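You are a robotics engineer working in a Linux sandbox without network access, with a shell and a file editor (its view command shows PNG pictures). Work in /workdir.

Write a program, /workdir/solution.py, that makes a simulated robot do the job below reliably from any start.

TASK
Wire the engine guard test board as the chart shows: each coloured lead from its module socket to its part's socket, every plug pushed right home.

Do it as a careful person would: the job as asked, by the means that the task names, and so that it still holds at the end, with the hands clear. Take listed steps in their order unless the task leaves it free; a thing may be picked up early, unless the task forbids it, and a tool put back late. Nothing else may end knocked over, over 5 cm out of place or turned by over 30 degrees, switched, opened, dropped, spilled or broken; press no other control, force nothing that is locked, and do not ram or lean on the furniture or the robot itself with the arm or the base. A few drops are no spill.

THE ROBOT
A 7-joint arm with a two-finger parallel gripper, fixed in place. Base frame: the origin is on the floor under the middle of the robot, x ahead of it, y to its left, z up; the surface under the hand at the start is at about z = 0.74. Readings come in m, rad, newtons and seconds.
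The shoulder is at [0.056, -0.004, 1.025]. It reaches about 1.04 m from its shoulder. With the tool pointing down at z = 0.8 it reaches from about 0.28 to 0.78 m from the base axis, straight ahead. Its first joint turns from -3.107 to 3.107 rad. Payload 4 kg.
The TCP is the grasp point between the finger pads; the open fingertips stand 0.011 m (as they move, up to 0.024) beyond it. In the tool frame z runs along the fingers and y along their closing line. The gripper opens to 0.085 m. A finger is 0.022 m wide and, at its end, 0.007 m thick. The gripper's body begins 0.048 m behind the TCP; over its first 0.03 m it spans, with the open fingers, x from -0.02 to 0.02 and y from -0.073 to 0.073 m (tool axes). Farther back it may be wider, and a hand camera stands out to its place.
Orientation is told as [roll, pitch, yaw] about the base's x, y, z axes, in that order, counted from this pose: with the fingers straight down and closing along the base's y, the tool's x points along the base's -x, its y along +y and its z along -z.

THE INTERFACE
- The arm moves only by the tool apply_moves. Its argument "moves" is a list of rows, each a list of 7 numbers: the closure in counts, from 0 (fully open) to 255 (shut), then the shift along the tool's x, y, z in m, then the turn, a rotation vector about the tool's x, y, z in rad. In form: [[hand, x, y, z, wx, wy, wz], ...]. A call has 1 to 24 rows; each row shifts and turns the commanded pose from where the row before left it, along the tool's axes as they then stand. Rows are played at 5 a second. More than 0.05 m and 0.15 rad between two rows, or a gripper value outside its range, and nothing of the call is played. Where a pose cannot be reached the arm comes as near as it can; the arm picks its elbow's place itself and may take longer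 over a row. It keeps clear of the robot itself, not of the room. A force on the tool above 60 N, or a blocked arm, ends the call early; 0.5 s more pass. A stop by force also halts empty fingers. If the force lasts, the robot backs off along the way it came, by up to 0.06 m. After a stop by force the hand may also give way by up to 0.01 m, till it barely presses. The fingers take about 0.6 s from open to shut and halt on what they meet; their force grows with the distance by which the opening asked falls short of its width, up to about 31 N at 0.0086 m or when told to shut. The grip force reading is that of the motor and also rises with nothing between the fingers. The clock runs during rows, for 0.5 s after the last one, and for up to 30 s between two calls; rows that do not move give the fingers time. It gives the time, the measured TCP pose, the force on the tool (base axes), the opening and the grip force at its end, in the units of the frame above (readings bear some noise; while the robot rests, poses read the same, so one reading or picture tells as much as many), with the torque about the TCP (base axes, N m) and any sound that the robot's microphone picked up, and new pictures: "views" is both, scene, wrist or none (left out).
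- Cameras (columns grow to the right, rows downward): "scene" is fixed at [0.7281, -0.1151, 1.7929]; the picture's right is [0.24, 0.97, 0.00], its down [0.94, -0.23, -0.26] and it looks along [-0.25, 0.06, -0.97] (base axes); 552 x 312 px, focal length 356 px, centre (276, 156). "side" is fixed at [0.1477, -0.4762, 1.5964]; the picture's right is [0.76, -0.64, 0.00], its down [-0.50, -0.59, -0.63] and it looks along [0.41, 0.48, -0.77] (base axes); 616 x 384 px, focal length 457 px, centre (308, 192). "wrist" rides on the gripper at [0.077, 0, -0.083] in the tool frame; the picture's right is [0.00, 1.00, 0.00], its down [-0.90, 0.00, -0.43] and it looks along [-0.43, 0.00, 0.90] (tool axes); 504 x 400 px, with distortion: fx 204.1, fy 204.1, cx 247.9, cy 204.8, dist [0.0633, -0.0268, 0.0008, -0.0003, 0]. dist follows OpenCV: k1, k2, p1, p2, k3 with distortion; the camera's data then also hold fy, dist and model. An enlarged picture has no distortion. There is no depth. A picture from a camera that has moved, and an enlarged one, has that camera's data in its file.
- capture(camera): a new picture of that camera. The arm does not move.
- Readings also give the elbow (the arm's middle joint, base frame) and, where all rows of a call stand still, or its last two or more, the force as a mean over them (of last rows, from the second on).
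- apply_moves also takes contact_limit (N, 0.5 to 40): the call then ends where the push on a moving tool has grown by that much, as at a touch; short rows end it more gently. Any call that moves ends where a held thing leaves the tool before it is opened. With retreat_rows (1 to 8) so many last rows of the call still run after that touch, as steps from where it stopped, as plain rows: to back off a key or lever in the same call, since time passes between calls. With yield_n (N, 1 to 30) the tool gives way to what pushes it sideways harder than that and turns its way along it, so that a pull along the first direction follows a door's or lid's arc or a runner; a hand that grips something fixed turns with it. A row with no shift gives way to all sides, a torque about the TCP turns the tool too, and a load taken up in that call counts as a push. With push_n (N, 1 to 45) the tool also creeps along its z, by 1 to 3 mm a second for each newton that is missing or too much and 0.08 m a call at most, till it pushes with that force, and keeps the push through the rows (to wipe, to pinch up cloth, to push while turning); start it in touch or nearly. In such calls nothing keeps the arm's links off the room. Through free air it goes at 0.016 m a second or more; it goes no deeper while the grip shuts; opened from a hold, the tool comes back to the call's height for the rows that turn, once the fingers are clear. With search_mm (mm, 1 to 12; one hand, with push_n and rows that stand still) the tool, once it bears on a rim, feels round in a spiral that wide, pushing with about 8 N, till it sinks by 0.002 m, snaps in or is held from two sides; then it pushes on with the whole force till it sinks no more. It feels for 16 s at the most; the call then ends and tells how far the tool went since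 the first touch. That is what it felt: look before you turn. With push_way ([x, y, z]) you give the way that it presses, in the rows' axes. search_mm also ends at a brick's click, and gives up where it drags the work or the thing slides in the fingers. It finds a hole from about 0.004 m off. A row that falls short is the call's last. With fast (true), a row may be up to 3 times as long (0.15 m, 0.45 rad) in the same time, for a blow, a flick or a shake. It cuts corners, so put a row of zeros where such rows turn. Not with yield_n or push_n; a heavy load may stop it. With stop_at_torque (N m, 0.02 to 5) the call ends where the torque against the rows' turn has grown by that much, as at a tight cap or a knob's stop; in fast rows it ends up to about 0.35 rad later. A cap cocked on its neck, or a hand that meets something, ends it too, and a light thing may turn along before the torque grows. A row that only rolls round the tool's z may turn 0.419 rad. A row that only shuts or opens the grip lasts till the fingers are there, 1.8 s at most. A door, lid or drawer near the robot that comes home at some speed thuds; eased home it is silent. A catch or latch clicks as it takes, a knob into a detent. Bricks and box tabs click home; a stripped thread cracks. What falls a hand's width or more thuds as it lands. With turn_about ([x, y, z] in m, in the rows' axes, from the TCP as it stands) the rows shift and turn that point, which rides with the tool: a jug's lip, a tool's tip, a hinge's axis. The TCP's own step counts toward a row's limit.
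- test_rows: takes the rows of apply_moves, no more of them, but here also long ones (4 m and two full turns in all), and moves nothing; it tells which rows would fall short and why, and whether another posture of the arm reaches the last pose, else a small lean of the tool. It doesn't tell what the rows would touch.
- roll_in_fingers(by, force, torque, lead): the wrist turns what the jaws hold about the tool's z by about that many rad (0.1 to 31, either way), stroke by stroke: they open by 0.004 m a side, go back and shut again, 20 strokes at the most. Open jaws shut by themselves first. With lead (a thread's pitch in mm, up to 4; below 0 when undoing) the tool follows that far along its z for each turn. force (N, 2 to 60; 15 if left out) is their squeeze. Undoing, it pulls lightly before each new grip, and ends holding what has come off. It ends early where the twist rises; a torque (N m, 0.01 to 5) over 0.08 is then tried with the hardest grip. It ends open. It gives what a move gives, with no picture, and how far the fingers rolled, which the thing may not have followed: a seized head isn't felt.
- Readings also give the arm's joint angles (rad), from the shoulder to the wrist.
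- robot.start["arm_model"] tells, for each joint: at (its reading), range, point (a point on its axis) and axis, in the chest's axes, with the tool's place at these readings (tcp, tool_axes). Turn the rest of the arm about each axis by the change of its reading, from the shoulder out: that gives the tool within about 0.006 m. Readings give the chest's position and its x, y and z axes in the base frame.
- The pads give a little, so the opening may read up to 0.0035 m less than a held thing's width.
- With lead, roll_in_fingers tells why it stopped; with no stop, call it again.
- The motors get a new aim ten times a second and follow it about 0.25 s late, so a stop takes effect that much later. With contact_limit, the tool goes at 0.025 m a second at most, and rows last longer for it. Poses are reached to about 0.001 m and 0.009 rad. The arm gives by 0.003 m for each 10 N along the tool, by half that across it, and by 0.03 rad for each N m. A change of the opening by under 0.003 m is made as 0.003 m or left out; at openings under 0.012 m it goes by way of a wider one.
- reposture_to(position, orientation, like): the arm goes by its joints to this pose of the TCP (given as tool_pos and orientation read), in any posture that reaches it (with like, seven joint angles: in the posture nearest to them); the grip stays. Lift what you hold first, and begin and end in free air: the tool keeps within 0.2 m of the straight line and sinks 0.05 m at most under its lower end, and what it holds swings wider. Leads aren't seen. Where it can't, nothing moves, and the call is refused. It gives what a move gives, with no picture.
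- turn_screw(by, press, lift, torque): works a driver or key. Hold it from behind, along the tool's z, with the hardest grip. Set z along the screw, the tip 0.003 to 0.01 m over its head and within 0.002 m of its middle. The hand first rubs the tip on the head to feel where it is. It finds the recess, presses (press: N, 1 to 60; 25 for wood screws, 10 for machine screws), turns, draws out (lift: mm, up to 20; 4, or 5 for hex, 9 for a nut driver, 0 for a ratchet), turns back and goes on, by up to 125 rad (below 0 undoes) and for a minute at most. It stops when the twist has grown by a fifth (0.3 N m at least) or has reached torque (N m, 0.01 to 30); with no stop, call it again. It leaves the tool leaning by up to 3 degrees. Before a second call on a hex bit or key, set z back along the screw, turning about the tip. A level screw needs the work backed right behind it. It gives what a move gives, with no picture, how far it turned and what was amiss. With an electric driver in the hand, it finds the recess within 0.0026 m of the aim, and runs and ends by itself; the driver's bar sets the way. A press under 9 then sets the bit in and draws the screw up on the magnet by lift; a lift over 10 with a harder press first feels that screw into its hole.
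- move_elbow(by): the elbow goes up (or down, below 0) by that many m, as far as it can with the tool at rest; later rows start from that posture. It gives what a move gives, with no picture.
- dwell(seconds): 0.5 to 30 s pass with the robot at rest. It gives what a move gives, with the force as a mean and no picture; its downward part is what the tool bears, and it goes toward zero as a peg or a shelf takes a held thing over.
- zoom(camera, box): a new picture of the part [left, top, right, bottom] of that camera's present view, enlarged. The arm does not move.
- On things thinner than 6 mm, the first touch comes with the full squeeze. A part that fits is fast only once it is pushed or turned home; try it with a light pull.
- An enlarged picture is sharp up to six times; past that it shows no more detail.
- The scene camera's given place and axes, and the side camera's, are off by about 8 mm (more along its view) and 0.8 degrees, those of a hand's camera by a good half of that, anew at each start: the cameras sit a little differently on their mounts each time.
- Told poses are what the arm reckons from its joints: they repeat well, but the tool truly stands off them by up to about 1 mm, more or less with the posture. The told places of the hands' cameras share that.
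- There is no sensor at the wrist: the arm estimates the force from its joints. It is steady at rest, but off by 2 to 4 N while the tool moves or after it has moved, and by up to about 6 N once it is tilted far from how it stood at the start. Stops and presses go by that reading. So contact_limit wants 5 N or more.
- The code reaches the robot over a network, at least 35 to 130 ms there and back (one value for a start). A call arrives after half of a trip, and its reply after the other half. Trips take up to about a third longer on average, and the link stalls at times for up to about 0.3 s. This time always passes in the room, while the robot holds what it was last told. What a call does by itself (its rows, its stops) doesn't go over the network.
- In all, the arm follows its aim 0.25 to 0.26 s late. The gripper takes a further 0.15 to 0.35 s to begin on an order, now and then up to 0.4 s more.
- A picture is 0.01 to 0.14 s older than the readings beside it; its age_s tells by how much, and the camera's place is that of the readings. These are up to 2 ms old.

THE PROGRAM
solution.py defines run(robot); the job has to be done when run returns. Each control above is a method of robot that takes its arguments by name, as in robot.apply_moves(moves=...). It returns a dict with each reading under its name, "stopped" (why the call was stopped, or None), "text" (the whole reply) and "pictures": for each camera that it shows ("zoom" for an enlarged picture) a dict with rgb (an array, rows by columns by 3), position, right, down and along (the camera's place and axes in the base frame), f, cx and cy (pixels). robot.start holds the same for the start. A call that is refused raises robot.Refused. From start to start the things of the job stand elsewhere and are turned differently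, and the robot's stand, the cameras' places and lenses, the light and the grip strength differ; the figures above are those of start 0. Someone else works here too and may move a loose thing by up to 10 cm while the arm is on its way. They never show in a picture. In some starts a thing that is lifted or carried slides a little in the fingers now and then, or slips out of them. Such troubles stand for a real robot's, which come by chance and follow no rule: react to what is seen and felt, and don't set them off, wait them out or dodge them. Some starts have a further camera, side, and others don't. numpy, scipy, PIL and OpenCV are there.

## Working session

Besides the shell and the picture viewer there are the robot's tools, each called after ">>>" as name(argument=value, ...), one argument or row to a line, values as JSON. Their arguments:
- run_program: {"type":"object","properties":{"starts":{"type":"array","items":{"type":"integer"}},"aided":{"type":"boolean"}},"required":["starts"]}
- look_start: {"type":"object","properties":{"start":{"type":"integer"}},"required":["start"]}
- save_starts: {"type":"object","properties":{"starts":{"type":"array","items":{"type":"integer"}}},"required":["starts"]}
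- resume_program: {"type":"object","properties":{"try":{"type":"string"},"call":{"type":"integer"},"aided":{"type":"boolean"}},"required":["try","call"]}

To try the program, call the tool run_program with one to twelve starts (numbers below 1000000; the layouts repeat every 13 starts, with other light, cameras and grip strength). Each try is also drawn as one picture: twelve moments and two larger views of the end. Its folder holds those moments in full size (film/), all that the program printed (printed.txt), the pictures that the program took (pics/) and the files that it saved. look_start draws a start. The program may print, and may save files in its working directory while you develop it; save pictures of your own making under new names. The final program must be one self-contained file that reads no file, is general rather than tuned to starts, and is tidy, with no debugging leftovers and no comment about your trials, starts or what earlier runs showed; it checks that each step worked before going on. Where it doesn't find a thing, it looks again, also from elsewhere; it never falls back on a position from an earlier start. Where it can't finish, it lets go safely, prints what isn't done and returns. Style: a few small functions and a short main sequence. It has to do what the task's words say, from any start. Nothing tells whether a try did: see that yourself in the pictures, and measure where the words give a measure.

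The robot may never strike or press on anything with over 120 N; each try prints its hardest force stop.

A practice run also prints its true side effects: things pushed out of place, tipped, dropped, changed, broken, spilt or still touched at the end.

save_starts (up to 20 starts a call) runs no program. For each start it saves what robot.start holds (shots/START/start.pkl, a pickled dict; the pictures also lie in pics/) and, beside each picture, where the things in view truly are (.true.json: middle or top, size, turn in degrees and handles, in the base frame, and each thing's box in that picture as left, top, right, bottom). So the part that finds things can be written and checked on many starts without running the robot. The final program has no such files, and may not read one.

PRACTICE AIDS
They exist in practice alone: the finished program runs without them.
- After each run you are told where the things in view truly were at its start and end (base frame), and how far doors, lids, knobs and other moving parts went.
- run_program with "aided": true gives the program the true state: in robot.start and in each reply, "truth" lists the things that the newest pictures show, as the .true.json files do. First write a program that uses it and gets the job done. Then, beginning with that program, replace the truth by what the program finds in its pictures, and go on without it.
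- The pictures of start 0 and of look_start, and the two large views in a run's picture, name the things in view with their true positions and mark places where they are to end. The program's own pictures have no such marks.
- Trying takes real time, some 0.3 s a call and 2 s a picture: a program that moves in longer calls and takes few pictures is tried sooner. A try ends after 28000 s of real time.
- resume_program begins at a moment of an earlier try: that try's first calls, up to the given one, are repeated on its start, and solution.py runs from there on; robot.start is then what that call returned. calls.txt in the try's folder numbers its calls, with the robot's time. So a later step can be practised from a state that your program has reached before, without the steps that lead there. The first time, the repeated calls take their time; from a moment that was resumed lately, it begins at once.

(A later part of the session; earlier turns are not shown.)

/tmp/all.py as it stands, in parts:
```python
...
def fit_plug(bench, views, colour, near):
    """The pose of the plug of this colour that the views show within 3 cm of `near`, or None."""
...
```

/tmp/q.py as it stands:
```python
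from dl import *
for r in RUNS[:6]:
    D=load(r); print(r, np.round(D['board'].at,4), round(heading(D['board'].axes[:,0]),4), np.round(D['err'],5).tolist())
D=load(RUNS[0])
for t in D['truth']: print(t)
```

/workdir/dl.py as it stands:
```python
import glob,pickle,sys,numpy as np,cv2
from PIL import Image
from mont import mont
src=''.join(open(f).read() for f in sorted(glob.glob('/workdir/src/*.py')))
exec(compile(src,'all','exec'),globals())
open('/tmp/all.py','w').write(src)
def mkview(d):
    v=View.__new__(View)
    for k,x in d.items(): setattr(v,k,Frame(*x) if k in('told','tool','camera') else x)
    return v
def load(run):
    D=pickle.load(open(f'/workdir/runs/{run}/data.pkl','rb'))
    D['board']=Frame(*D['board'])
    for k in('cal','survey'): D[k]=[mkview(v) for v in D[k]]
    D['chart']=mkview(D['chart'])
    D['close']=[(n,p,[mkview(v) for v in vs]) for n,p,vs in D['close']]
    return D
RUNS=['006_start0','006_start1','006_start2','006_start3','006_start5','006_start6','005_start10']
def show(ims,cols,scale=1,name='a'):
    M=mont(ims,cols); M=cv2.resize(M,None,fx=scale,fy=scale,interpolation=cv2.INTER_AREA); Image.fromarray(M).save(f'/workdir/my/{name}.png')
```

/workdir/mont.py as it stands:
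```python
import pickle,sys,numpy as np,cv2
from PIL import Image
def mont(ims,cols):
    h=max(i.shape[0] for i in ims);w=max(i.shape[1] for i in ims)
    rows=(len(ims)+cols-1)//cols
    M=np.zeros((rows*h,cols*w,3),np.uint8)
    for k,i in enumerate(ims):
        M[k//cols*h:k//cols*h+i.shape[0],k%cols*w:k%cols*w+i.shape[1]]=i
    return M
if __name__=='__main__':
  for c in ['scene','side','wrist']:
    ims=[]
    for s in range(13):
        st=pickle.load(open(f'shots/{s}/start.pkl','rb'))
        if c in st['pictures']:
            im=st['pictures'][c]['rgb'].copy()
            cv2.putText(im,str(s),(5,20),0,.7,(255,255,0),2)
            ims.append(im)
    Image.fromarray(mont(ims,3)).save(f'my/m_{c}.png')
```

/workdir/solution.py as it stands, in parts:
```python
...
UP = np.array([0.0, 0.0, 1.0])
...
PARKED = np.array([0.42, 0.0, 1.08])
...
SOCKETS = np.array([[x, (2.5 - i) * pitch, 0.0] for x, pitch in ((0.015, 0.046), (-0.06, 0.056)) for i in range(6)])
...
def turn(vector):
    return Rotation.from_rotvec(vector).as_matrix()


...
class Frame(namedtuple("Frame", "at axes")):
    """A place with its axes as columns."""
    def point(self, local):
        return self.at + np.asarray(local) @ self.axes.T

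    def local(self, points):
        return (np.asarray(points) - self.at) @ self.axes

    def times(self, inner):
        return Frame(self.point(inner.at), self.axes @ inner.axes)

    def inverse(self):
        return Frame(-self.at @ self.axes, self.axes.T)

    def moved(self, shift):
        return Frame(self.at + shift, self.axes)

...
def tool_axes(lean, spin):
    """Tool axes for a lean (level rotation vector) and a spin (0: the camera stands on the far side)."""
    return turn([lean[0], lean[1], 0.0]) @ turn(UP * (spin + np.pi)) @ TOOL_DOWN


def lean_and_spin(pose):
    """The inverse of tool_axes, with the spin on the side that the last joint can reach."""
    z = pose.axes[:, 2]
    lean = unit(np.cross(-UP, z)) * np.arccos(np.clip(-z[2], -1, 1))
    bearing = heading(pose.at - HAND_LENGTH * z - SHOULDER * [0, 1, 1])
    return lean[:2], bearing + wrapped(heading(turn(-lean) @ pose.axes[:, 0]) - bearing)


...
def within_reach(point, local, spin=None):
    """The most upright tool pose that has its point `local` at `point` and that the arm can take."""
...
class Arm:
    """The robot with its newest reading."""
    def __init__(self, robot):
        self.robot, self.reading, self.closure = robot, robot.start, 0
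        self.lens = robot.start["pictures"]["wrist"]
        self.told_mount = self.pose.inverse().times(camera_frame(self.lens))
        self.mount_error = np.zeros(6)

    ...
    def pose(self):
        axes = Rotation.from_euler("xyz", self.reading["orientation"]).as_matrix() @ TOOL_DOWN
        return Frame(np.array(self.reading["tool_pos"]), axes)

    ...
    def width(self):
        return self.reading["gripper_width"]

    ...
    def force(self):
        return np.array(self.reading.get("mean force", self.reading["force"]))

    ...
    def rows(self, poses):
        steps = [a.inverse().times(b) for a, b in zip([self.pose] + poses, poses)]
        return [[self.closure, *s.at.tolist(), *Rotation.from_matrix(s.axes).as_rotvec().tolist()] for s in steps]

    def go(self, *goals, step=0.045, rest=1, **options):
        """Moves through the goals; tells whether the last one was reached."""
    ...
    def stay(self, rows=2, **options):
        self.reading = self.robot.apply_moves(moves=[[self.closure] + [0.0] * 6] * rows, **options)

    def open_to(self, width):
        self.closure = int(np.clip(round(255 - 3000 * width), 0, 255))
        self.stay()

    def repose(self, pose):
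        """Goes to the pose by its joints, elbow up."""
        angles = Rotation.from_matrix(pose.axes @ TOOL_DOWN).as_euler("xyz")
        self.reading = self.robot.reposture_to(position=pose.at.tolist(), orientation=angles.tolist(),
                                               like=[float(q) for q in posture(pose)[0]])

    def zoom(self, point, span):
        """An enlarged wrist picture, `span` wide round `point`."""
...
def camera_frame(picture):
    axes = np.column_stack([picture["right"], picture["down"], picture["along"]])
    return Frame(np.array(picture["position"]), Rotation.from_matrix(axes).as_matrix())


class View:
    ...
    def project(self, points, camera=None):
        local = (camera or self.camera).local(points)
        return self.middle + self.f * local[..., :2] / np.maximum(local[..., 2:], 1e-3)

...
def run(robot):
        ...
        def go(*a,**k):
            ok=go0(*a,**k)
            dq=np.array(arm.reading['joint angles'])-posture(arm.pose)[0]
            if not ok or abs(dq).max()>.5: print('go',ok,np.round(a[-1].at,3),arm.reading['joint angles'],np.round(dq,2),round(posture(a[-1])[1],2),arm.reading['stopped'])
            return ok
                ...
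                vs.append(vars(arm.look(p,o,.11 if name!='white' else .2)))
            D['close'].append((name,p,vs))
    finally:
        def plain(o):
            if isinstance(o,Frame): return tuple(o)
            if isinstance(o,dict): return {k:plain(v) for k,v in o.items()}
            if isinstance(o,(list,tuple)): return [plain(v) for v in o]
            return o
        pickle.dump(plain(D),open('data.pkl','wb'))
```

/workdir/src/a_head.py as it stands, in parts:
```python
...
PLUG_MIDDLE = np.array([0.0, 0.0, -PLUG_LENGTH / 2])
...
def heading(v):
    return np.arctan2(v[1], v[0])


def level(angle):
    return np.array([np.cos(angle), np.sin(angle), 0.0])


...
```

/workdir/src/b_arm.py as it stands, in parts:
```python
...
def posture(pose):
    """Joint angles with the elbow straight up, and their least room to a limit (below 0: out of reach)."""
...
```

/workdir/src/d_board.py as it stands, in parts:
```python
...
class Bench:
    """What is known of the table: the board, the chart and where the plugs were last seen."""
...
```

```bash
cd /workdir && python /tmp/q.py
```

```text
006_start0 [ 0.6099 -0.06    0.7704] 0.001 [-0.00164, -0.00236, -0.00558, 0.00358, -0.00203, 0.00371]
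006_start1 [0.6102 0.0399 0.7707] -0.0006 [-0.00295, -0.00635, -0.01077, -0.00548, 0.00394, -0.00599]
006_start2 [ 0.6596 -0.0097  0.7701] 0.0 [0.00227, -0.0032, 0.00651, 0.00013, -0.00406, -0.00055]
006_start3 [ 0.6097 -0.0599  0.7701] 0.0008 [-0.00323, 0.00082, 0.00105, 0.00428, -0.00598, 0.00491]
006_start5 [ 0.7108 -0.0602  0.7704] -0.0005 [0.0013, -0.00108, 0.00412, -0.00223, 0.00025, 0.00868]
006_start6 [ 0.6101 -0.1098  0.7705] -0.0007 [0.00137, -0.00414, 0.00571, -0.00312, -0.00932, -0.00417]
{'name': 'green test plug', 'centre': [0.324, 0.171, 0.747], 'size': [0.024, 0.014, 0.046], 'yaw': 17.0, 'tilt': 90, 'foot_top_z': [0.739, 0.755]}
{'name': 'green test plug', 'centre': [0.407, 0.061, 0.746], 'size': [0.024, 0.014, 0.046], 'yaw': -127.0, 'tilt': 90, 'foot_top_z': [0.737, 0.755]}
{'name': 'black test plug', 'centre': [0.589, 0.177, 0.77], 'size': [0.024, 0.014, 0.046], 'yaw': 90.0, 'tilt': 0, 'foot_top_z': [0.747, 0.793]}
{'name': 'black test plug', 'centre': [0.632, 0.145, 0.748], 'size': [0.024, 0.014, 0.046], 'yaw': -84.0, 'tilt': 90, 'foot_top_z': [0.739, 0.756]}
{'name': 'blue test plug', 'centre': [0.673, 0.177, 0.77], 'size': [0.024, 0.014, 0.046], 'yaw': 90.0, 'tilt': 0, 'foot_top_z': [0.747, 0.793]}
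{'name': 'blue test plug', 'centre': [0.715, 0.177, 0.77], 'size': [0.024, 0.014, 0.046], 'yaw': 90.0, 'tilt': 0, 'foot_top_z': [0.747, 0.793]}
{'name': 'yellow test plug', 'centre': [0.505, -0.297, 0.77], 'size': [0.024, 0.014, 0.046], 'yaw': -90.0, 'tilt': 0, 'foot_top_z': [0.747, 0.793]}
{'name': 'yellow test plug', 'centre': [0.547, -0.297, 0.77], 'size': [0.024, 0.014, 0.046], 'yaw': -90.0, 'tilt': 0, 'foot_top_z': [0.747, 0.793]}
{'name': 'red test plug', 'centre': [0.589, -0.268, 0.769], 'size': [0.024, 0.014, 0.046], 'yaw': 75.0, 'tilt': 5, 'foot_top_z': [0.745, 0.794]}
{'name': 'red test plug', 'centre': [0.631, -0.297, 0.77], 'size': [0.024, 0.014, 0.046], 'yaw': -90.0, 'tilt': 0, 'foot_top_z': [0.747, 0.793]}
```

```bash
cd /workdir && mkdir -p dev && cat > dev/lab.py <<'E'


# ---- experiment helpers
import pickle
STD=['clock','tool_pos','orient','force','wrist_t','grip','finger','joint','elbow','chest','mean f']
LOG=open('log.txt','w'); SHEET=[]; DATA=[]
def say(*a): print(*a,file=LOG,flush=True)
def log(arm,tag=''):
    r=arm.reading
    say(tag,round(r['clock'],1),np.round(np.array(r['tool_pos'])*1000,1).tolist(),'F',arm.force.tolist(),'T',np.round(r['wrist_torque'],2).tolist(),'w',r['gripper_width'],r['stopped'] or '',[l for l in r['text'].split('\n') if not any(l.startswith(k) for k in STD) and not l.startswith('truth')] or '')
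def snapshot(arm,point,span,tag):
    v=arm.zoom(point,span); im=cv2.resize(v.rgb,(375,300),interpolation=cv2.INTER_AREA)
    q=(v.project(point)+.5)*375/v.rgb.shape[1]; cv2.drawMarker(im,(int(q[0]),int(q[1])),(255,0,255),0,7)
    cv2.putText(im,tag,(3,14),0,.5,(0,255,255),1); SHEET.append(im); DATA.append((tag,plain(vars(v)))); return v
def outside(arm,point,span,tag,cam='side'):
    c=arm.robot.start['pictures'][cam]
    x,y,z=camera_frame(c).local(point); u,v=c['cx']+c['f']*x/z,c['cy']+c['f']*y/z; h=c['f']*span/z/2
    H,W=c['rgb'].shape[:2]
    p=arm.robot.zoom(camera=cam,box=[int(max(0,u-h)),int(max(0,v-h*.8)),int(min(W,u+h)),int(min(H,v+h*.8))])['pictures']['zoom']
    im=cv2.resize(p['rgb'],(375,300),interpolation=cv2.INTER_AREA); cv2.putText(im,tag,(3,14),0,.5,(0,255,255),1); SHEET.append(im)
def truths(arm,word):
    r=arm.robot.capture(camera='wrist')
    for t in r.get('truth',[]):
        if word in t['name'] and 'plug' in t['name']: say('   truth',t)
def plain(o):
    if isinstance(o,Frame): return tuple(o)
    if isinstance(o,dict): return {k:plain(v) for k,v in o.items()}
    if isinstance(o,(list,tuple)): return [plain(v) for v in o]
    return o
def begin(robot,err):
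    arm=Arm(robot); arm.mount_error=np.array(err)
    arm.reading=robot.apply_moves(moves=arm.rows([Frame(arm.pose.at+(PARKED-arm.pose.at)*t,arm.pose.axes) for t in np.linspace(0,1,8)[1:]]))
    arm.repose(within_reach(PARKED,np.zeros(3)))
    return arm
def run(robot):
    try: main(robot)
    finally:
        pickle.dump(DATA,open('data.pkl','wb'))
        n=len(SHEET); M=np.zeros((max(1,(n+3)//4)*300,1500,3),np.uint8)
        for k,i in enumerate(SHEET): M[k//4*300:k//4*300+300,k%4*375:k%4*375+375]=i
        cv2.imwrite('sheet.jpg',M[...,::-1])
ERR0=[-0.00164, -0.00236, -0.00558, 0.00358, -0.00203, 0.00371]
BOARD0=Frame(np.array([.6099,-.06,.7703]),np.eye(3))
E
cat > dev/e3.py <<'E'
def main(robot):
    arm=begin(robot,ERR0); b=BOARD0
    A=np.array([.631,-.292,.8005]); R=tool_axes((0,0),np.pi/2)
    arm.open_to(.03)
    arm.go(Frame(A+UP*.06,R)); arm.go(Frame(A,R),step=.02); log(arm,'at')
    arm.open_to(0); log(arm,'grip')
    held=arm.pose.inverse().times(Frame(np.array([.631,-.292,.765]),turn([np.pi,0,0])))
    say('held',held.at)
    arm.go(Frame(A+UP*.09,R),step=.02); log(arm,'up')
    S=b.point(SOCKETS[10]); R=tool_axes((0,0),0)
    def over(dz,dx=0,dy=0): return Frame(S+[dx,dy,dz]-R@held.at,R)
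    arm.go(over(.07)); arm.go(over(.021),step=.02,rest=2); log(arm,'over')
    snapshot(arm,S,.06,'over')
    for dz in (.018,.016,.014,.011,.008,.005,.003,.001,-.001,-.003,-.005,-.007):
        arm.go(over(dz),step=.003,rest=3); log(arm,f'dz {dz}')
        if dz in(.014,.003,-.007): snapshot(arm,S,.06,f'dz {dz}')
        if arm.force[2]>12 and dz>.012: break
    truths(arm,'red')
    for k,(dx,dy) in enumerate(((0,.001),(0,.002),(.002,0),(-.002,-.002))):
        for dz in (.0,.002,.004,.008,.014,.024):
            if k==0 or dz==.024: arm.go(Frame(np.r_[arm.pose.at[:2],over(dz).at[2]],R),step=.003,rest=3); log(arm,f'pull {dz}')
        arm.go(over(.021,dx,dy),step=.003,rest=2); log(arm,f'off {dx} {dy}')
        snapshot(arm,S,.06,f'off {dx} {dy}')
        arm.go(over(.008,dx,dy),step=.002,rest=2,contact_limit=5); log(arm,'touch')
        arm.stay(3,push_n=20,search_mm=4); log(arm,'search')
        snapshot(arm,S,.06,'searched')
    arm.open_to(.03); log(arm,'open')
    arm.go(arm.pose.moved(UP*.05),step=.02); snapshot(arm,S,.06,'let go'); truths(arm,'red')
    arm.open_to(0)
    arm.go(over(.03),step=.02); arm.go(over(.0),step=.003,contact_limit=6); log(arm,'top')
    arm.stay(8,push_n=40); log(arm,'pressed')
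    arm.go(arm.pose.moved(UP*.05),step=.02); snapshot(arm,S,.06,'end'); truths(arm,'red')
    outside(arm,S,.3,'end')
E
cat src/*.py dev/lab.py dev/e3.py > solution.py
```

```text
(no output)
```

>>> run_program(
  starts=[0],
  aided=true,
)

```text
start 0: the program ran to its end; ended at 156 s after 67 calls; force stops 0; side effects: none; picture: runs/007_start0/film.png
truly, at the start (base frame, m): green test lead middle [0.416, 0.11, 0.745]; green test plug middle [0.324, 0.171, 0.747], turned 17.0 degrees; green test plug middle [0.407, 0.061, 0.746], turned -127.0 degrees; black test lead middle [0.642, 0.21, 0.761]; black test plug middle [0.589, 0.177, 0.77], turned 90.0 degrees; black test plug middle [0.632, 0.145, 0.748], turned -84.0 degrees; blue test lead middle [0.694, 0.256, 0.752]; blue test plug middle [0.673, 0.177, 0.77], turned 90.0 degrees; blue test plug middle [0.715, 0.177, 0.77], turned 90.0 degrees; yellow test lead middle [0.526, -0.376, 0.752]; yellow test plug middle [0.505, -0.297, 0.77], turned -90.0 degrees; yellow test plug middle [0.547, -0.297, 0.77], turned -90.0 degrees; red test lead middle [0.597, -0.317, 0.765]; red test plug middle [0.589, -0.268, 0.769], turned 75.0 degrees; red test plug middle [0.631, -0.297, 0.77], turned -90.0 degrees; white test lead middle [0.715, -0.365, 0.751]
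truly, at the end (base frame, m): green test lead middle [0.416, 0.11, 0.745]; green test plug middle [0.324, 0.171, 0.747], turned 17.0 degrees; green test plug middle [0.407, 0.061, 0.746], turned -127.0 degrees; black test lead middle [0.642, 0.21, 0.761]; black test plug middle [0.589, 0.177, 0.77], turned 90.0 degrees; black test plug middle [0.632, 0.145, 0.748], turned -84.0 degrees; blue test lead middle [0.694, 0.256, 0.752]; blue test plug middle [0.673, 0.177, 0.77], turned 90.0 degrees; blue test plug middle [0.715, 0.177, 0.77], turned 90.0 degrees; yellow test lead middle [0.526, -0.376, 0.752]; yellow test plug middle [0.505, -0.297, 0.77], turned -90.0 degrees; yellow test plug middle [0.547, -0.297, 0.77], turned -90.0 degrees; red test lead middle [0.533, -0.221, 0.783]; red test plug middle [0.579, -0.257, 0.749], turned 39.0 degrees; red test plug middle [0.54, -0.155, 0.776], turned -134.0 degrees; white test lead middle [0.715, -0.365, 0.751]
```

```bash
cd /workdir && cut -c1-330 runs/007_start0/log.txt
```

```text
at 17.3 [630.6, -292.4, 800.7] F [-0.6, 0.5, -0.7] T [0.25, -0.05, -0.11] w 0.0308  
grip 18.7 [631.6, -292.4, 800.5] F [-0.84, 0.86, -0.7] T [0.13, -0.15, -0.12] w 0.0137  
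held [ 0.00050638 -0.00070657  0.03549668]
up 20.9 [631.3, -291.8, 891.4] F [-0.2, -0.3, -1.1] T [0.26, -0.08, 0.11] w 0.0137  
over 26.4 [549.5, -144.0, 826.3] F [-1.23, 0.01, 0.03] T [0.09, -0.32, -0.18] w 0.0137  
dz 0.018 27.9 [548.9, -144.9, 824.2] F [-1.44, -0.02, 0.46] T [0.1, -0.34, -0.16] w 0.0137  
dz 0.016 29.2 [549.2, -144.4, 821.6] F [-1.02, 1.23, 1.24] T [0.12, -0.26, -0.12] w 0.0137  
dz 0.014 30.6 [549.3, -144.0, 819.6] F [-0.9, 1.54, 0.65] T [0.25, -0.28, -0.08] w 0.0137  
dz 0.011 32.1 [549.7, -144.2, 819.0] F [-3.22, 2.76, 3.93] T [0.33, -0.18, -0.12] w 0.0137  
dz 0.008 33.8 [549.6, -144.4, 817.0] F [-3.15, 4.37, 9.76] T [0.35, -0.15, -0.18] w 0.0137  
dz 0.005 36.0 [549.8, -144.1, 811.2] F [-3.08, 4.93, 9.72] T [0.43, -0.08, -0.19] w 0.0137  
dz 0.003 37.4 [549.8, -144.2, 810.8] F [-4.22, 6.14, 13.91] T [0.51, -0.07, -0.2] w 0.0137  
dz 0.001 39.5 [550.6, -144.4, 810.4] F [-4.33, 7.56, 18.79] T [0.37, -0.24, -0.14] w 0.0137  
dz -0.001 41.2 [550.6, -144.3, 808.6] F [-5.09, 7.36, 24.78] T [0.51, -0.13, -0.17] w 0.0137  
dz -0.003 43.0 [550.9, -143.9, 803.8] F [-1.29, 7.79, 26.02] T [0.65, -0.15, -0.06] w 0.0137  
dz -0.005 44.8 [550.6, -144.3, 797.9] F [-0.18, 9.42, 20.65] T [0.57, -0.41, -0.03] w 0.0137  ['heard: snap']
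dz -0.007 46.2 [550.7, -144.2, 797.9] F [3.5, 9.02, 17.98] T [0.46, -0.45, -0.03] w 0.0137  
   truth {'name': 'red test plug', 'centre': [0.579, -0.257, 0.749], 'size': [0.024, 0.014, 0.046], 'yaw': 39.0, 'tilt': 75, 'foot_top_z': [0.733, 0.765]}
   truth {'name': 'red test plug', 'centre': [0.545, -0.144, 0.775], 'size': [0.024, 0.014, 0.046], 'yaw': 178.0, 'tilt': 1, 'foot_top_z': [0.752, 0.798]}
pull 0.0 48.5 [550.6, -144.2, 797.9] F [7.96, 7.66, 3.4] T [0.43, -0.59, -0.04] w 0.0137  
pull 0.002 50.9 [550.2, -144.0, 797.9] F [11.86, 5.88, -14.35] T [0.45, -0.78, -0.02] w 0.0137  
pull 0.004 53.3 [547.6, -144.1, 810.5] F [10.08, 5.53, -16.27] T [0.25, -0.55, 0.11] w 0.0137  
pull 0.008 55.0 [544.0, -149.0, 818.5] F [-0.49, 0.45, -1.27] T [-0.07, -0.09, -0.07] w 0.0137  ['heard: pop']
pull 0.014 56.4 [544.0, -149.6, 819.9] F [-0.15, -0.06, -0.43] T [0.09, -0.03, 0.02] w 0.0137  
pull 0.024 58.8 [543.9, -149.4, 829.4] F [-1.82, -0.42, -0.06] T [0.2, -0.38, -0.04] w 0.0137  
off 0 0.001 60.8 [549.3, -143.6, 827.1] F [-0.96, 0.0, 0.09] T [0.1, -0.18, 0.07] w 0.0137  
touch 63.3 [549.1, -143.8, 817.6] F [-0.8, 1.4, 0.7] T [0.02, 0.01, 0.26] w 0.0137 stopped in row 9: the force on the tool changed by as much as was asked; the commanded pose now lies on the row's line, as far along as the tool got ["stopped in row 9: the force on the tool changed by as much as was asked; the commanded pose now 
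search 70.5 [543.6, -143.2, 812.7] F [-1.68, 0.41, 7.77] T [0.04, -0.07, 0.16] w 0.0137 stopped in row 3: it sank and bears again, or is held from two sides; the commanded pose is now the measured one ['the tool went since the first touch: [-0.0054, 0.0006, -0.0049]', 'stopped in row 3: it sank and bears again, or is held from t
pull 0.024 73.3 [544.1, -143.4, 828.9] F [-1.29, -0.05, -0.22] T [0.12, -0.25, 0.06] w 0.0137  
off 0 0.002 74.9 [549.0, -141.8, 827.1] F [0.78, 0.68, 0.0] T [0.04, 0.1, 0.03] w 0.0137  
touch 77.3 [549.3, -143.6, 816.9] F [0.0, 0.8, 1.2] T [0.18, 0.04, 0.04] w 0.0137 stopped in row 9: the force on the tool changed by as much as was asked; the commanded pose now lies on the row's line, as far along as the tool got ["stopped in row 9: the force on the tool changed by as much as was asked; the commanded pose now l
search 92.6 [541.5, -143.0, 811.8] F [-1.16, 0.08, 8.73] T [-0.01, -0.19, 0.1] w 0.0137 stopped in row 3: it sank and bears again, or is held from two sides; the commanded pose is now the measured one ['the tool went since the first touch: [-0.0077, 0.0006, -0.0052]', 'stopped in row 3: it sank and bears again, or is held from t
pull 0.024 95.5 [541.9, -142.8, 830.0] F [-0.67, 0.15, -1.07] T [-0.07, -0.24, -0.02] w 0.0137  
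off 0.002 0 97.7 [551.1, -145.1, 826.0] F [-1.5, -0.18, -0.23] T [0.1, -0.26, 0.11] w 0.0137  
touch 100.6 [551.4, -144.5, 815.5] F [-0.7, -0.05, 2.05] T [0.08, -0.17, 0.18] w 0.0137  
search 117.5 [551.2, -145.3, 814.9] F [-0.94, 0.07, 7.56] T [0.11, -0.14, 0.07] w 0.0137  ['the tool went since the first touch: [-0.0002, -0.0008, -0.0006]']
pull 0.024 120.2 [550.1, -144.9, 824.9] F [-1.59, -0.15, -1.06] T [0.08, -0.23, 0.09] w 0.0137  
off -0.002 -0.002 121.8 [547.1, -146.3, 827.0] F [-0.65, 0.12, -0.62] T [0.08, -0.23, 0.11] w 0.0137  
touch 124.7 [547.1, -147.1, 815.2] F [-1.84, 1.07, 3.21] T [-0.05, -0.2, 0.34] w 0.0137  
search 141.6 [547.0, -147.9, 813.8] F [-1.22, 0.42, 7.83] T [0.07, -0.26, 0.11] w 0.0137  ['the tool went since the first touch: [0.0, -0.0009, -0.0009]']
open 143.5 [547.4, -148.0, 813.9] F [-0.32, 0.09, 0.47] T [0.18, -0.09, 0.14] w 0.03  
   truth {'name': 'red test plug', 'centre': [0.579, -0.257, 0.749], 'size': [0.024, 0.014, 0.046], 'yaw': 39.0, 'tilt': 75, 'foot_top_z': [0.733, 0.765]}
   truth {'name': 'red test plug', 'centre': [0.54, -0.155, 0.776], 'size': [0.024, 0.014, 0.046], 'yaw': -134.0, 'tilt': 90, 'foot_top_z': [0.767, 0.785]}
top 151.6 [550.0, -144.6, 807.5] F [-0.5, 0.9, 4.5] T [0.08, -0.04, 0.09] w 0.0  
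pressed 153.8 [552.5, -141.9, 807.1] F [-6.29, 5.66, 32.61] T [0.28, 0.34, 0.01] w 0.0  
   truth {'name': 'red test plug', 'centre': [0.579, -0.257, 0.749], 'size': [0.024, 0.014, 0.046], 'yaw': 39.0, 'tilt': 75, 'foot_top_z': [0.733, 0.765]}
   truth {'name': 'red test plug', 'centre': [0.54, -0.155, 0.776], 'size': [0.024, 0.014, 0.046], 'yaw': -134.0, 'tilt': 90, 'foot_top_z': [0.767, 0.785]}
```

View /workdir/runs/007_start0/sheet.jpg

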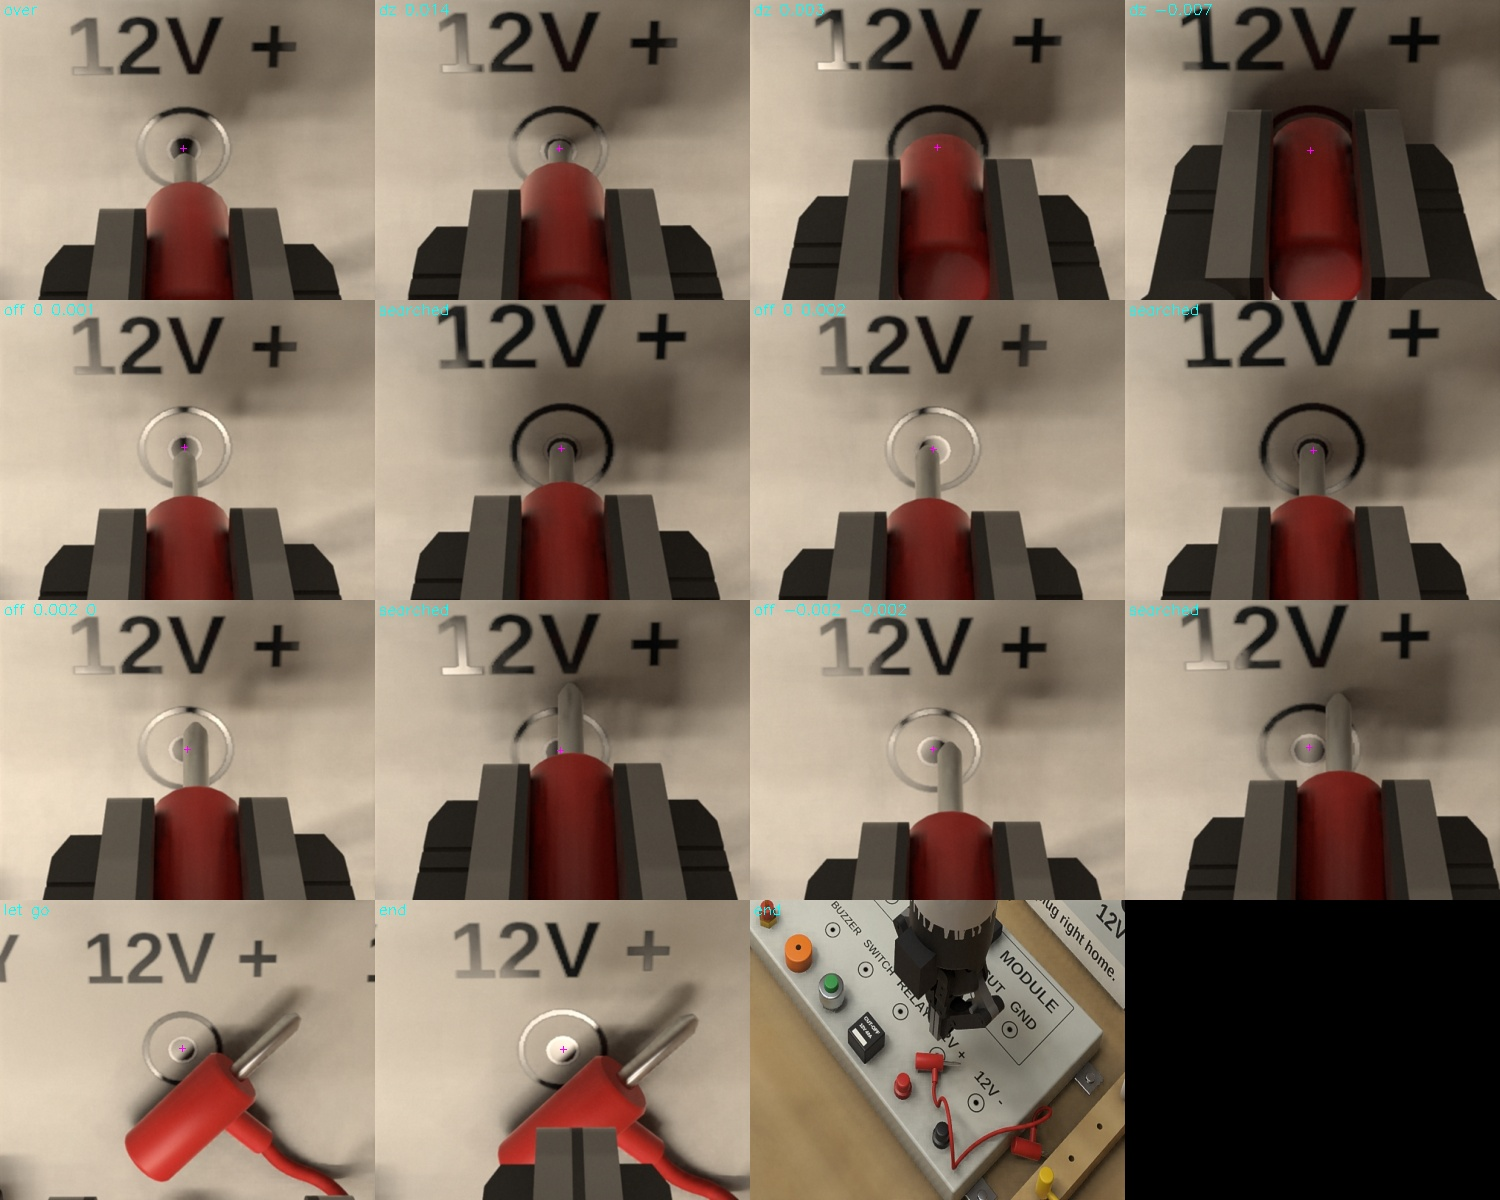

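```bash
cd /workdir && cat > /tmp/q.py <<'E'
from dl import *
D=load(RUNS[0]); B=Bench(D['board'],D['cal'])
for n,p,vs in D['close']:
    if n.startswith('green'):
        plug,ag=fit_plug(B,vs,'green',p)
        print(np.round(plug.at,4).tolist(),np.round(plug.axes,3).T.tolist(),ag, np.round(plug.point(PLUG_MIDDLE),4), np.degrees(heading(plug.axes[:,2])))
        for lean in (37,45,53):
            a=level(heading(plug.axes[:,2])); l=np.radians(lean)
            z=a*np.sin(l)-UP*np.cos(l); x=a*np.cos(l)+UP*np.sin(l)
            T=Frame(plug.at-z*.03,np.c_[x,np.cross(z,x),z]); print(lean,np.round(posture(T)[0],2),posture(T)[1])
E
python /tmp/q.py
```

```text
[0.4132, 0.0615, 0.7448] [[-0.639, -0.76, -0.118], [0.014, 0.142, -0.99], [0.769, -0.634, -0.08]] 0.6198597181628198 [0.4024 0.0704 0.7459] -39.50165341134326
37 [ 0.78  0.76  0.    2.42 -1.72  0.65  3.09] -0.18533060680730706
45 [ 0.9   0.87  0.    2.41 -1.69  0.79  2.94] -0.04215633435467936
53 [ 1.02  0.99  0.    2.38 -1.61  0.91  2.85] 0.05085993616854667
[0.3184, 0.1737, 0.7472] [[0.963, 0.248, 0.11], [0.088, 0.101, -0.991], [-0.256, 0.964, 0.075]] 0.588010059700886 [0.322  0.1602 0.7461] 104.90153242246966
37 [-0.06  0.76  0.    2.3   1.14  0.68  3.01] -0.11051522475733622
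45 [-0.17  0.85  0.    2.25  1.11  0.8   3.1 ] -0.19600606742758142
53 [-0.25  0.96  0.    2.19  1.07  0.92 -3.13] -0.23311288270321473
```

```bash
cd /workdir && python - <<'E'
import pickle
s=pickle.load(open('shots/0/start.pkl','rb'))
print(s['arm_model'])
E
cat > dev/e4.py <<'E'
def tilted(h,l):
    a=level(h); z=a*np.sin(l)-UP*np.cos(l); x=a*np.cos(l)+UP*np.sin(l)
    return np.c_[x,np.cross(z,x),z]
def probe(arm,goals):
    poses=[arm.pose]
    for g in goals:
        (l0,s0),(l1,s1)=lean_and_spin(poses[-1]),lean_and_spin(g); p0=poses[-1].at
        poses+=[Frame(p0+t*(g.at-p0),tool_axes(l0+t*(l1-l0),s0+t*(s1-s0))) for t in np.linspace(0,1,7)[1:]]
    return arm.robot.test_rows(moves=arm.rows(poses[1:]))
def main(robot):
    arm=begin(robot,ERR0); b=BOARD0
    arm.go(Frame(np.array([.5,0,.95]),tool_axes((0,0),0)),rest=2); log(arm,'hover')
    raw=lambda rows,**k: setattr(arm,'reading',robot.apply_moves(moves=rows,**k))
    def o(): say('      ',arm.reading['orientation'])
    for k in range(6): raw([[0]*7]*2); log(arm,'zero'); o()
    for k in range(8): raw([[0,.001,0,0,0,0,0],[0]*7]); log(arm,'+1'); o()
    for k in range(6): raw([[0,.02*(-1)**k,0,0,0,0,0],[0]*7]); log(arm,'+-20'); o()
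    seen=set()
    for name,l,z,pts in (('pick',53,.765,[(.3,.15),(.35,0),(.42,0),(.45,-.2),(.55,.25),(.55,0),(.65,-.35),(.72,.3)]),('insert',-37,.805,[(.55,0),(.55,.18),(.625,-.2),(.65,-.25),(.725,0),(.725,-.225)])):
        for p in pts:
            line='';mine=''
            for h in range(-165,181,15):
                T=Frame(np.r_[p,z],tilted(np.radians(h),np.radians(l)))
                r=probe(arm,[T.moved(UP*.1),T]); w=r['would fall short']
                line+=('.' if not w else 'o' if 'another posture' in r['text'] and 'no other' not in r['text'] else 'X')
                mine+='.' if posture(T)[1]>0 else 'X'
                if w and len(seen)<6 and r['text'][-60:] not in seen: seen.add(r['text'][-60:]); say({k:v for k,v in r.items() if k!='truth'})
            say(name,p,line,mine)
E
cat src/*.py dev/lab.py dev/e4.py > solution.py
```

```text
{'at': [-0.80372, 0.39933, -1.4097, 1.57743, 0.39497, 1.50063, 2.51921], 'range': [[-3.05433, 3.05433], [-2.19911, 2.19911], [-3.05433, 3.05433], [0.03491, 2.53073], [-3.05433, 3.05433], [-2.04204, 2.04204], [-3.05433, 3.05433]], 'point': [[0.06, 0.0, -0.1284], [0.0561, -0.0037, 0.0], [0.1083, -0.067, 0.1938], [0.1618, -0.121, 0.3901], [0.3276, 0.0048, 0.3783], [0.4135, 0.0665, 0.371], [0.4136, 0.0667, 0.2036]], 'axis': [[0.0, 0.0, 1.0], [0.7199, 0.694, 0.0], [-0.2698, 0.2799, -0.9213], [-0.5157, 0.7661, 0.3837], [-0.8114, -0.5805, 0.0685], [-0.5819, 0.8133, -0.0002], [-0.0014, -0.0008, 1.0]], 'slides': [False, False, False, False, False, False, False], 'tcp': [0.4138, 0.0668, 0.0615], 'tool_axes': [[-1.0, 0.0013, -0.0014], [0.0013, 1.0, 0.0008], [0.0014, 0.0008, -1.0]]}
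```

>>> run_program(
  starts=[0],
  aided=true,
)

```text
start 0: the program crashed; ended at 32 s after 24 calls; force stops 0; side effects: none; picture: runs/008_start0/film.png
truly, at the start (base frame, m): green test lead middle [0.416, 0.11, 0.745]; green test plug middle [0.324, 0.171, 0.747], turned 17.0 degrees; green test plug middle [0.407, 0.061, 0.746], turned -127.0 degrees; black test lead middle [0.642, 0.21, 0.761]; black test plug middle [0.589, 0.177, 0.77], turned 90.0 degrees; black test plug middle [0.632, 0.145, 0.748], turned -84.0 degrees; blue test lead middle [0.694, 0.256, 0.752]; blue test plug middle [0.673, 0.177, 0.77], turned 90.0 degrees; blue test plug middle [0.715, 0.177, 0.77], turned 90.0 degrees; yellow test lead middle [0.526, -0.376, 0.752]; yellow test plug middle [0.505, -0.297, 0.77], turned -90.0 degrees; yellow test plug middle [0.547, -0.297, 0.77], turned -90.0 degrees; red test lead middle [0.597, -0.317, 0.765]; red test plug middle [0.589, -0.268, 0.769], turned 75.0 degrees; red test plug middle [0.631, -0.297, 0.77], turned -90.0 degrees; white test lead middle [0.715, -0.365, 0.751]
truly, at the end (base frame, m): green test lead middle [0.416, 0.11, 0.745]; green test plug middle [0.324, 0.171, 0.747], turned 17.0 degrees; green test plug middle [0.407, 0.061, 0.746], turned -127.0 degrees; black test lead middle [0.642, 0.21, 0.761]; black test plug middle [0.589, 0.177, 0.77], turned 90.0 degrees; black test plug middle [0.632, 0.145, 0.748], turned -84.0 degrees; blue test lead middle [0.694, 0.256, 0.752]; blue test plug middle [0.673, 0.177, 0.77], turned 90.0 degrees; blue test plug middle [0.715, 0.177, 0.77], turned 90.0 degrees; yellow test lead middle [0.526, -0.376, 0.752]; yellow test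 plug middle [0.505, -0.297, 0.77], turned -90.0 degrees; yellow test plug middle [0.547, -0.297, 0.77], turned -90.0 degrees; red test lead middle [0.597, -0.317, 0.765]; red test plug middle [0.589, -0.268, 0.769], turned 75.0 degrees; red test plug middle [0.631, -0.297, 0.77], turned -90.0 degrees; white test lead middle [0.715, -0.365, 0.751]
Traceback (most recent call last):
  File "solution.py", line 584, in run
    try: main(robot)
         ~~~~^^^^^^^
  File "solution.py", line 615, in main
    r=probe(arm,[T.moved(UP*.1),T]); w=r['would fall short']
                                       ~^^^^^^^^^^^^^^^^^^^^
KeyError: 'would fall short'
```

```bash
cd /workdir && cut -c1-700 runs/008_start0/log.txt | sed 's/ F .*w 0.08.*//' | paste -sd'\n' | awk '/^       /{printf "%s",$0; next}{printf "\n%s",$0}'
```

```text
hover 12.6 [499.5, 0.2, 949.5]
zero 13.5 [499.5, 0.2, 949.8]       [0.002, 0.0, 3.141]
zero 14.5 [499.5, 0.3, 949.7]       [0.002, 0.0, 3.141]
zero 15.5 [499.5, 0.3, 949.7]       [0.002, 0.0, 3.141]
zero 16.5 [499.5, 0.2, 949.7]       [0.002, 0.0, 3.141]
zero 17.4 [499.5, 0.2, 949.7]       [0.002, 0.0, 3.141]
zero 18.4 [499.5, 0.2, 949.7]       [0.002, 0.0, 3.141]
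+1 19.4 [500.4, -0.2, 949.7]       [0.002, 0.0, 3.141]
+1 20.4 [501.5, -0.0, 949.7]       [0.002, 0.0, 3.141]
+1 21.3 [502.7, 0.5, 949.3]       [0.002, 0.0, 3.141]
+1 22.3 [503.6, 0.4, 949.4]       [0.002, 0.0, 3.141]
+1 23.3 [504.6, 0.0, 950.5]       [0.002, 0.0, 3.141]
+1 24.3 [505.6, -0.0, 950.4]       [0.002, 0.0, 3.141]
+1 25.3 [506.5, -0.3, 950.2]       [0.002, 0.0, 3.141]
+1 26.2 [507.7, 0.6, 950.3]       [0.002, 0.0, 3.141]
+-20 27.2 [527.9, 0.4, 950.0]       [0.002, 0.0, 3.141]
+-20 28.2 [507.3, 0.3, 950.0]       [0.002, 0.002, -3.142]
+-20 29.2 [527.6, 0.0, 949.5]       [0.002, 0.0, 3.141]
+-20 30.1 [507.6, 0.2, 949.9]       [0.002, 0.0, 3.141]
+-20 31.1 [527.5, -0.0, 950.1]       [0.002, 0.0, 3.141]
+-20 32.1 [507.9, -0.0, 950.4]       [0.002, 0.002, 3.141]
```

```bash
cd /workdir && python - <<'E'
s=open('dev/e4.py').read()
s=s.replace("w=r['would fall short']","w=r.get('would fall short')")
import re
s='\n'.join(l for l in s.split('\n') if not l.strip().startswith('for k in range'))
s=s.replace("    seen=set()","    seen=set(); say({k:v for k,v in probe(arm,[arm.pose.moved(UP*.1)]).items() if k!='truth'})")
open('dev/e4.py','w').write(s)
E
cat src/*.py dev/lab.py dev/e4.py > solution.py
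```

```text
(no output)
```

>>> run_program(
  starts=[0],
  aided=true,
)

```text
start 0: the program ran to its end; ended at 39 s after 340 calls; force stops 0; side effects: none; picture: runs/009_start0/film.png
truly, at the start (base frame, m): green test lead middle [0.416, 0.11, 0.745]; green test plug middle [0.324, 0.171, 0.747], turned 17.0 degrees; green test plug middle [0.407, 0.061, 0.746], turned -127.0 degrees; black test lead middle [0.642, 0.21, 0.761]; black test plug middle [0.589, 0.177, 0.77], turned 90.0 degrees; black test plug middle [0.632, 0.145, 0.748], turned -84.0 degrees; blue test lead middle [0.694, 0.256, 0.752]; blue test plug middle [0.673, 0.177, 0.77], turned 90.0 degrees; blue test plug middle [0.715, 0.177, 0.77], turned 90.0 degrees; yellow test lead middle [0.526, -0.376, 0.752]; yellow test plug middle [0.505, -0.297, 0.77], turned -90.0 degrees; yellow test plug middle [0.547, -0.297, 0.77], turned -90.0 degrees; red test lead middle [0.597, -0.317, 0.765]; red test plug middle [0.589, -0.268, 0.769], turned 75.0 degrees; red test plug middle [0.631, -0.297, 0.77], turned -90.0 degrees; white test lead middle [0.715, -0.365, 0.751]
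truly, at the end (base frame, m): green test lead middle [0.416, 0.11, 0.745]; green test plug middle [0.324, 0.171, 0.747], turned 17.0 degrees; green test plug middle [0.407, 0.061, 0.746], turned -127.0 degrees; black test lead middle [0.642, 0.21, 0.761]; black test plug middle [0.589, 0.177, 0.77], turned 90.0 degrees; black test plug middle [0.632, 0.145, 0.748], turned -84.0 degrees; blue test lead middle [0.694, 0.256, 0.752]; blue test plug middle [0.673, 0.177, 0.77], turned 90.0 degrees; blue test plug middle [0.715, 0.177, 0.77], turned 90.0 degrees; yellow test lead middle [0.526, -0.376, 0.752]; yellow test plug middle [0.505, -0.297, 0.77], turned -90.0 degrees; yellow test plug middle [0.547, -0.297, 0.77], turned -90.0 degrees; red test lead middle [0.597, -0.317, 0.765]; red test plug middle [0.589, -0.268, 0.769], turned 75.0 degrees; red test plug middle [0.631, -0.297, 0.77], turned -90.0 degrees; white test lead middle [0.715, -0.365, 0.751]
```

```bash
cd /workdir && cut -c1-900 runs/009_start0/log.txt
```

```text
hover 12.6 [500.0, -0.6, 950.3] F [-0.8, 0.12, -0.44] T [0.01, -0.17, 0.06] w 0.0852  
{'stopped': None, 'text': 'every row is in reach', 'every row is in reach': '', 'pictures': {}}
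{'stopped': None, 'text': "would fall short: row 12 (row 12: the arm would meet the robot's body; short by 0.011 m and 0.0 rad; another posture of the arm reaches the last pose)", 'would fall short': "row 12 (row 12: the arm would meet the robot's body; short by 0.011 m and 0.0 rad; another posture of the arm reaches the last pose)", 'pictures': {}}
{'stopped': None, 'text': 'would fall short: row 4, 5, 6, 7, 8, 9, 10, 11, 12 (row 4: joint 4 at its end (1 is at the shoulder); short by 0.01 m and 0.035 rad; no clear posture reaches the last pose from here; it does with the tool turned by [-0.07, -0.244, 0.0] rad about the base axes)', 'would fall short': 'row 4, 5, 6, 7, 8, 9, 10, 11, 12 (row 4: joint 4 at its end (1 is at the shoulder); short by 0.01 m and 0.035 rad; no clear posture reaches the last pose from here; it does with the tool turned by [-0.07, -0.244, 0.0] rad about the base axes)', 'pictures': {}}
{'stopped': None, 'text': 'would fall short: row 4, 5, 6, 7, 8, 9, 10, 11, 12 (row 4: joint 4 at its end (1 is at the shoulder); short by 0.029 m and 0.087 rad; no clear posture reaches the last pose from here; it does with the tool turned by [-0.105, -0.192, -0.14] rad about the base axes)', 'would fall short': 'row 4, 5, 6, 7, 8, 9, 10, 11, 12 (row 4: joint 4 at its end (1 is at the shoulder); short by 0.029 m and 0.087 rad; no clear posture reaches the last pose from here; it does with the tool turned by [-0.105, -0.192, -0.14] rad about the base axes)', 'pictures': {}}
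{'stopped': None, 'text': 'would fall short: row 4, 5, 6, 7, 8, 9, 10, 11, 12 (row 4: joint 4 at its end (1 is at the shoulder); short by 0.032 m and 0.122 rad; no clear posture reaches the last pose from here; it does with the tool turned by [-0.297, -0.087, -0.419] rad about the base axes)', 'would fall short': 'row 4, 5, 6, 7, 8, 9, 10, 11, 12 (row 4: joint 4 at its end (1 is at the shoulder); short by 0.032 m and 0.122 rad; no clear posture reaches the last pose from here; it does with the tool turned by [-0.297, -0.087, -0.419] rad about the base axes)', 'pictures': {}}
{'stopped': None, 'text': 'would fall short: row 4, 5, 6, 7, 8, 9, 10, 11, 12 (row 4: joint 4 at its end (1 is at the shoulder); short by 0.023 m and 0.087 rad; no clear posture reaches the last pose from here)', 'would fall short': 'row 4, 5, 6, 7, 8, 9, 10, 11, 12 (row 4: joint 4 at its end (1 is at the shoulder); short by 0.023 m and 0.087 rad; no clear posture reaches the last pose from here)', 'pictures': {}}
{'stopped': None, 'text': 'would fall short: row 4, 5, 6, 7, 8, 9, 10, 11, 12 (row 4: joint 4 at its end (1 is at the shoulder); short by 0.011 m and 0.052 rad; no clear posture reaches the last pose from here; it does with the tool turned by [0.227, 0.227, 0.419] rad about the base axes)', 'would fall short': 'row 4, 5, 6, 7, 8, 9, 10, 11, 12 (row 4: joint 4 at its end (1 is at the shoulder); short by 0.011 m and 0.052 rad; no clear posture reaches the last pose from here; it does with the tool turned by [0.227, 0.227, 0.419] rad about the base axes)', 'pictures': {}}
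pick (0.3, 0.15) .........oXXXXXXX....... XXXXXXXXXXXXXXXXX.XXXXXX
pick (0.35, 0) ........XXXXXXX......... XXXXXXX.XXXXXXX.XXXXXXXX
pick (0.42, 0) .........XXXXX.......... XX....XX.XXXXXXXX....XXX
pick (0.45, -0.2) ........XXX..........oo. .....XX.XXXXXX......XXX.
pick (0.55, 0.25) XXXXX.................XX XXXXX.....XXXXXX.....XXX
pick (0.55, 0) XX...................XXX XX......XXXXXXX......XXX
pick (0.65, -0.35) XXX.............XXXXXXXX XXXX....XXX....XXXXXXXXX
pick (0.72, 0.3) XXXXXXXX...........XXXXX XXXXXXXX....XX....XXXXXX
insert (0.55, 0) ........................ .......................X
insert (0.55, 0.18) ............oo.......... X.......................
insert (0.625, -0.2) .......XXXXXXo.......... ......XXXXXXXX..........
insert (0.65, -0.25) .....oXXXXXXXXo......... .....XXXXXXXXXX.........
insert (0.725, 0) ......oXXXXXXXXXo....... ......XXXXXXXXXXX......X
insert (0.725, -0.225) ....XXXXXXXXXXXX........ ....XXXXXXXXXXXX........
```

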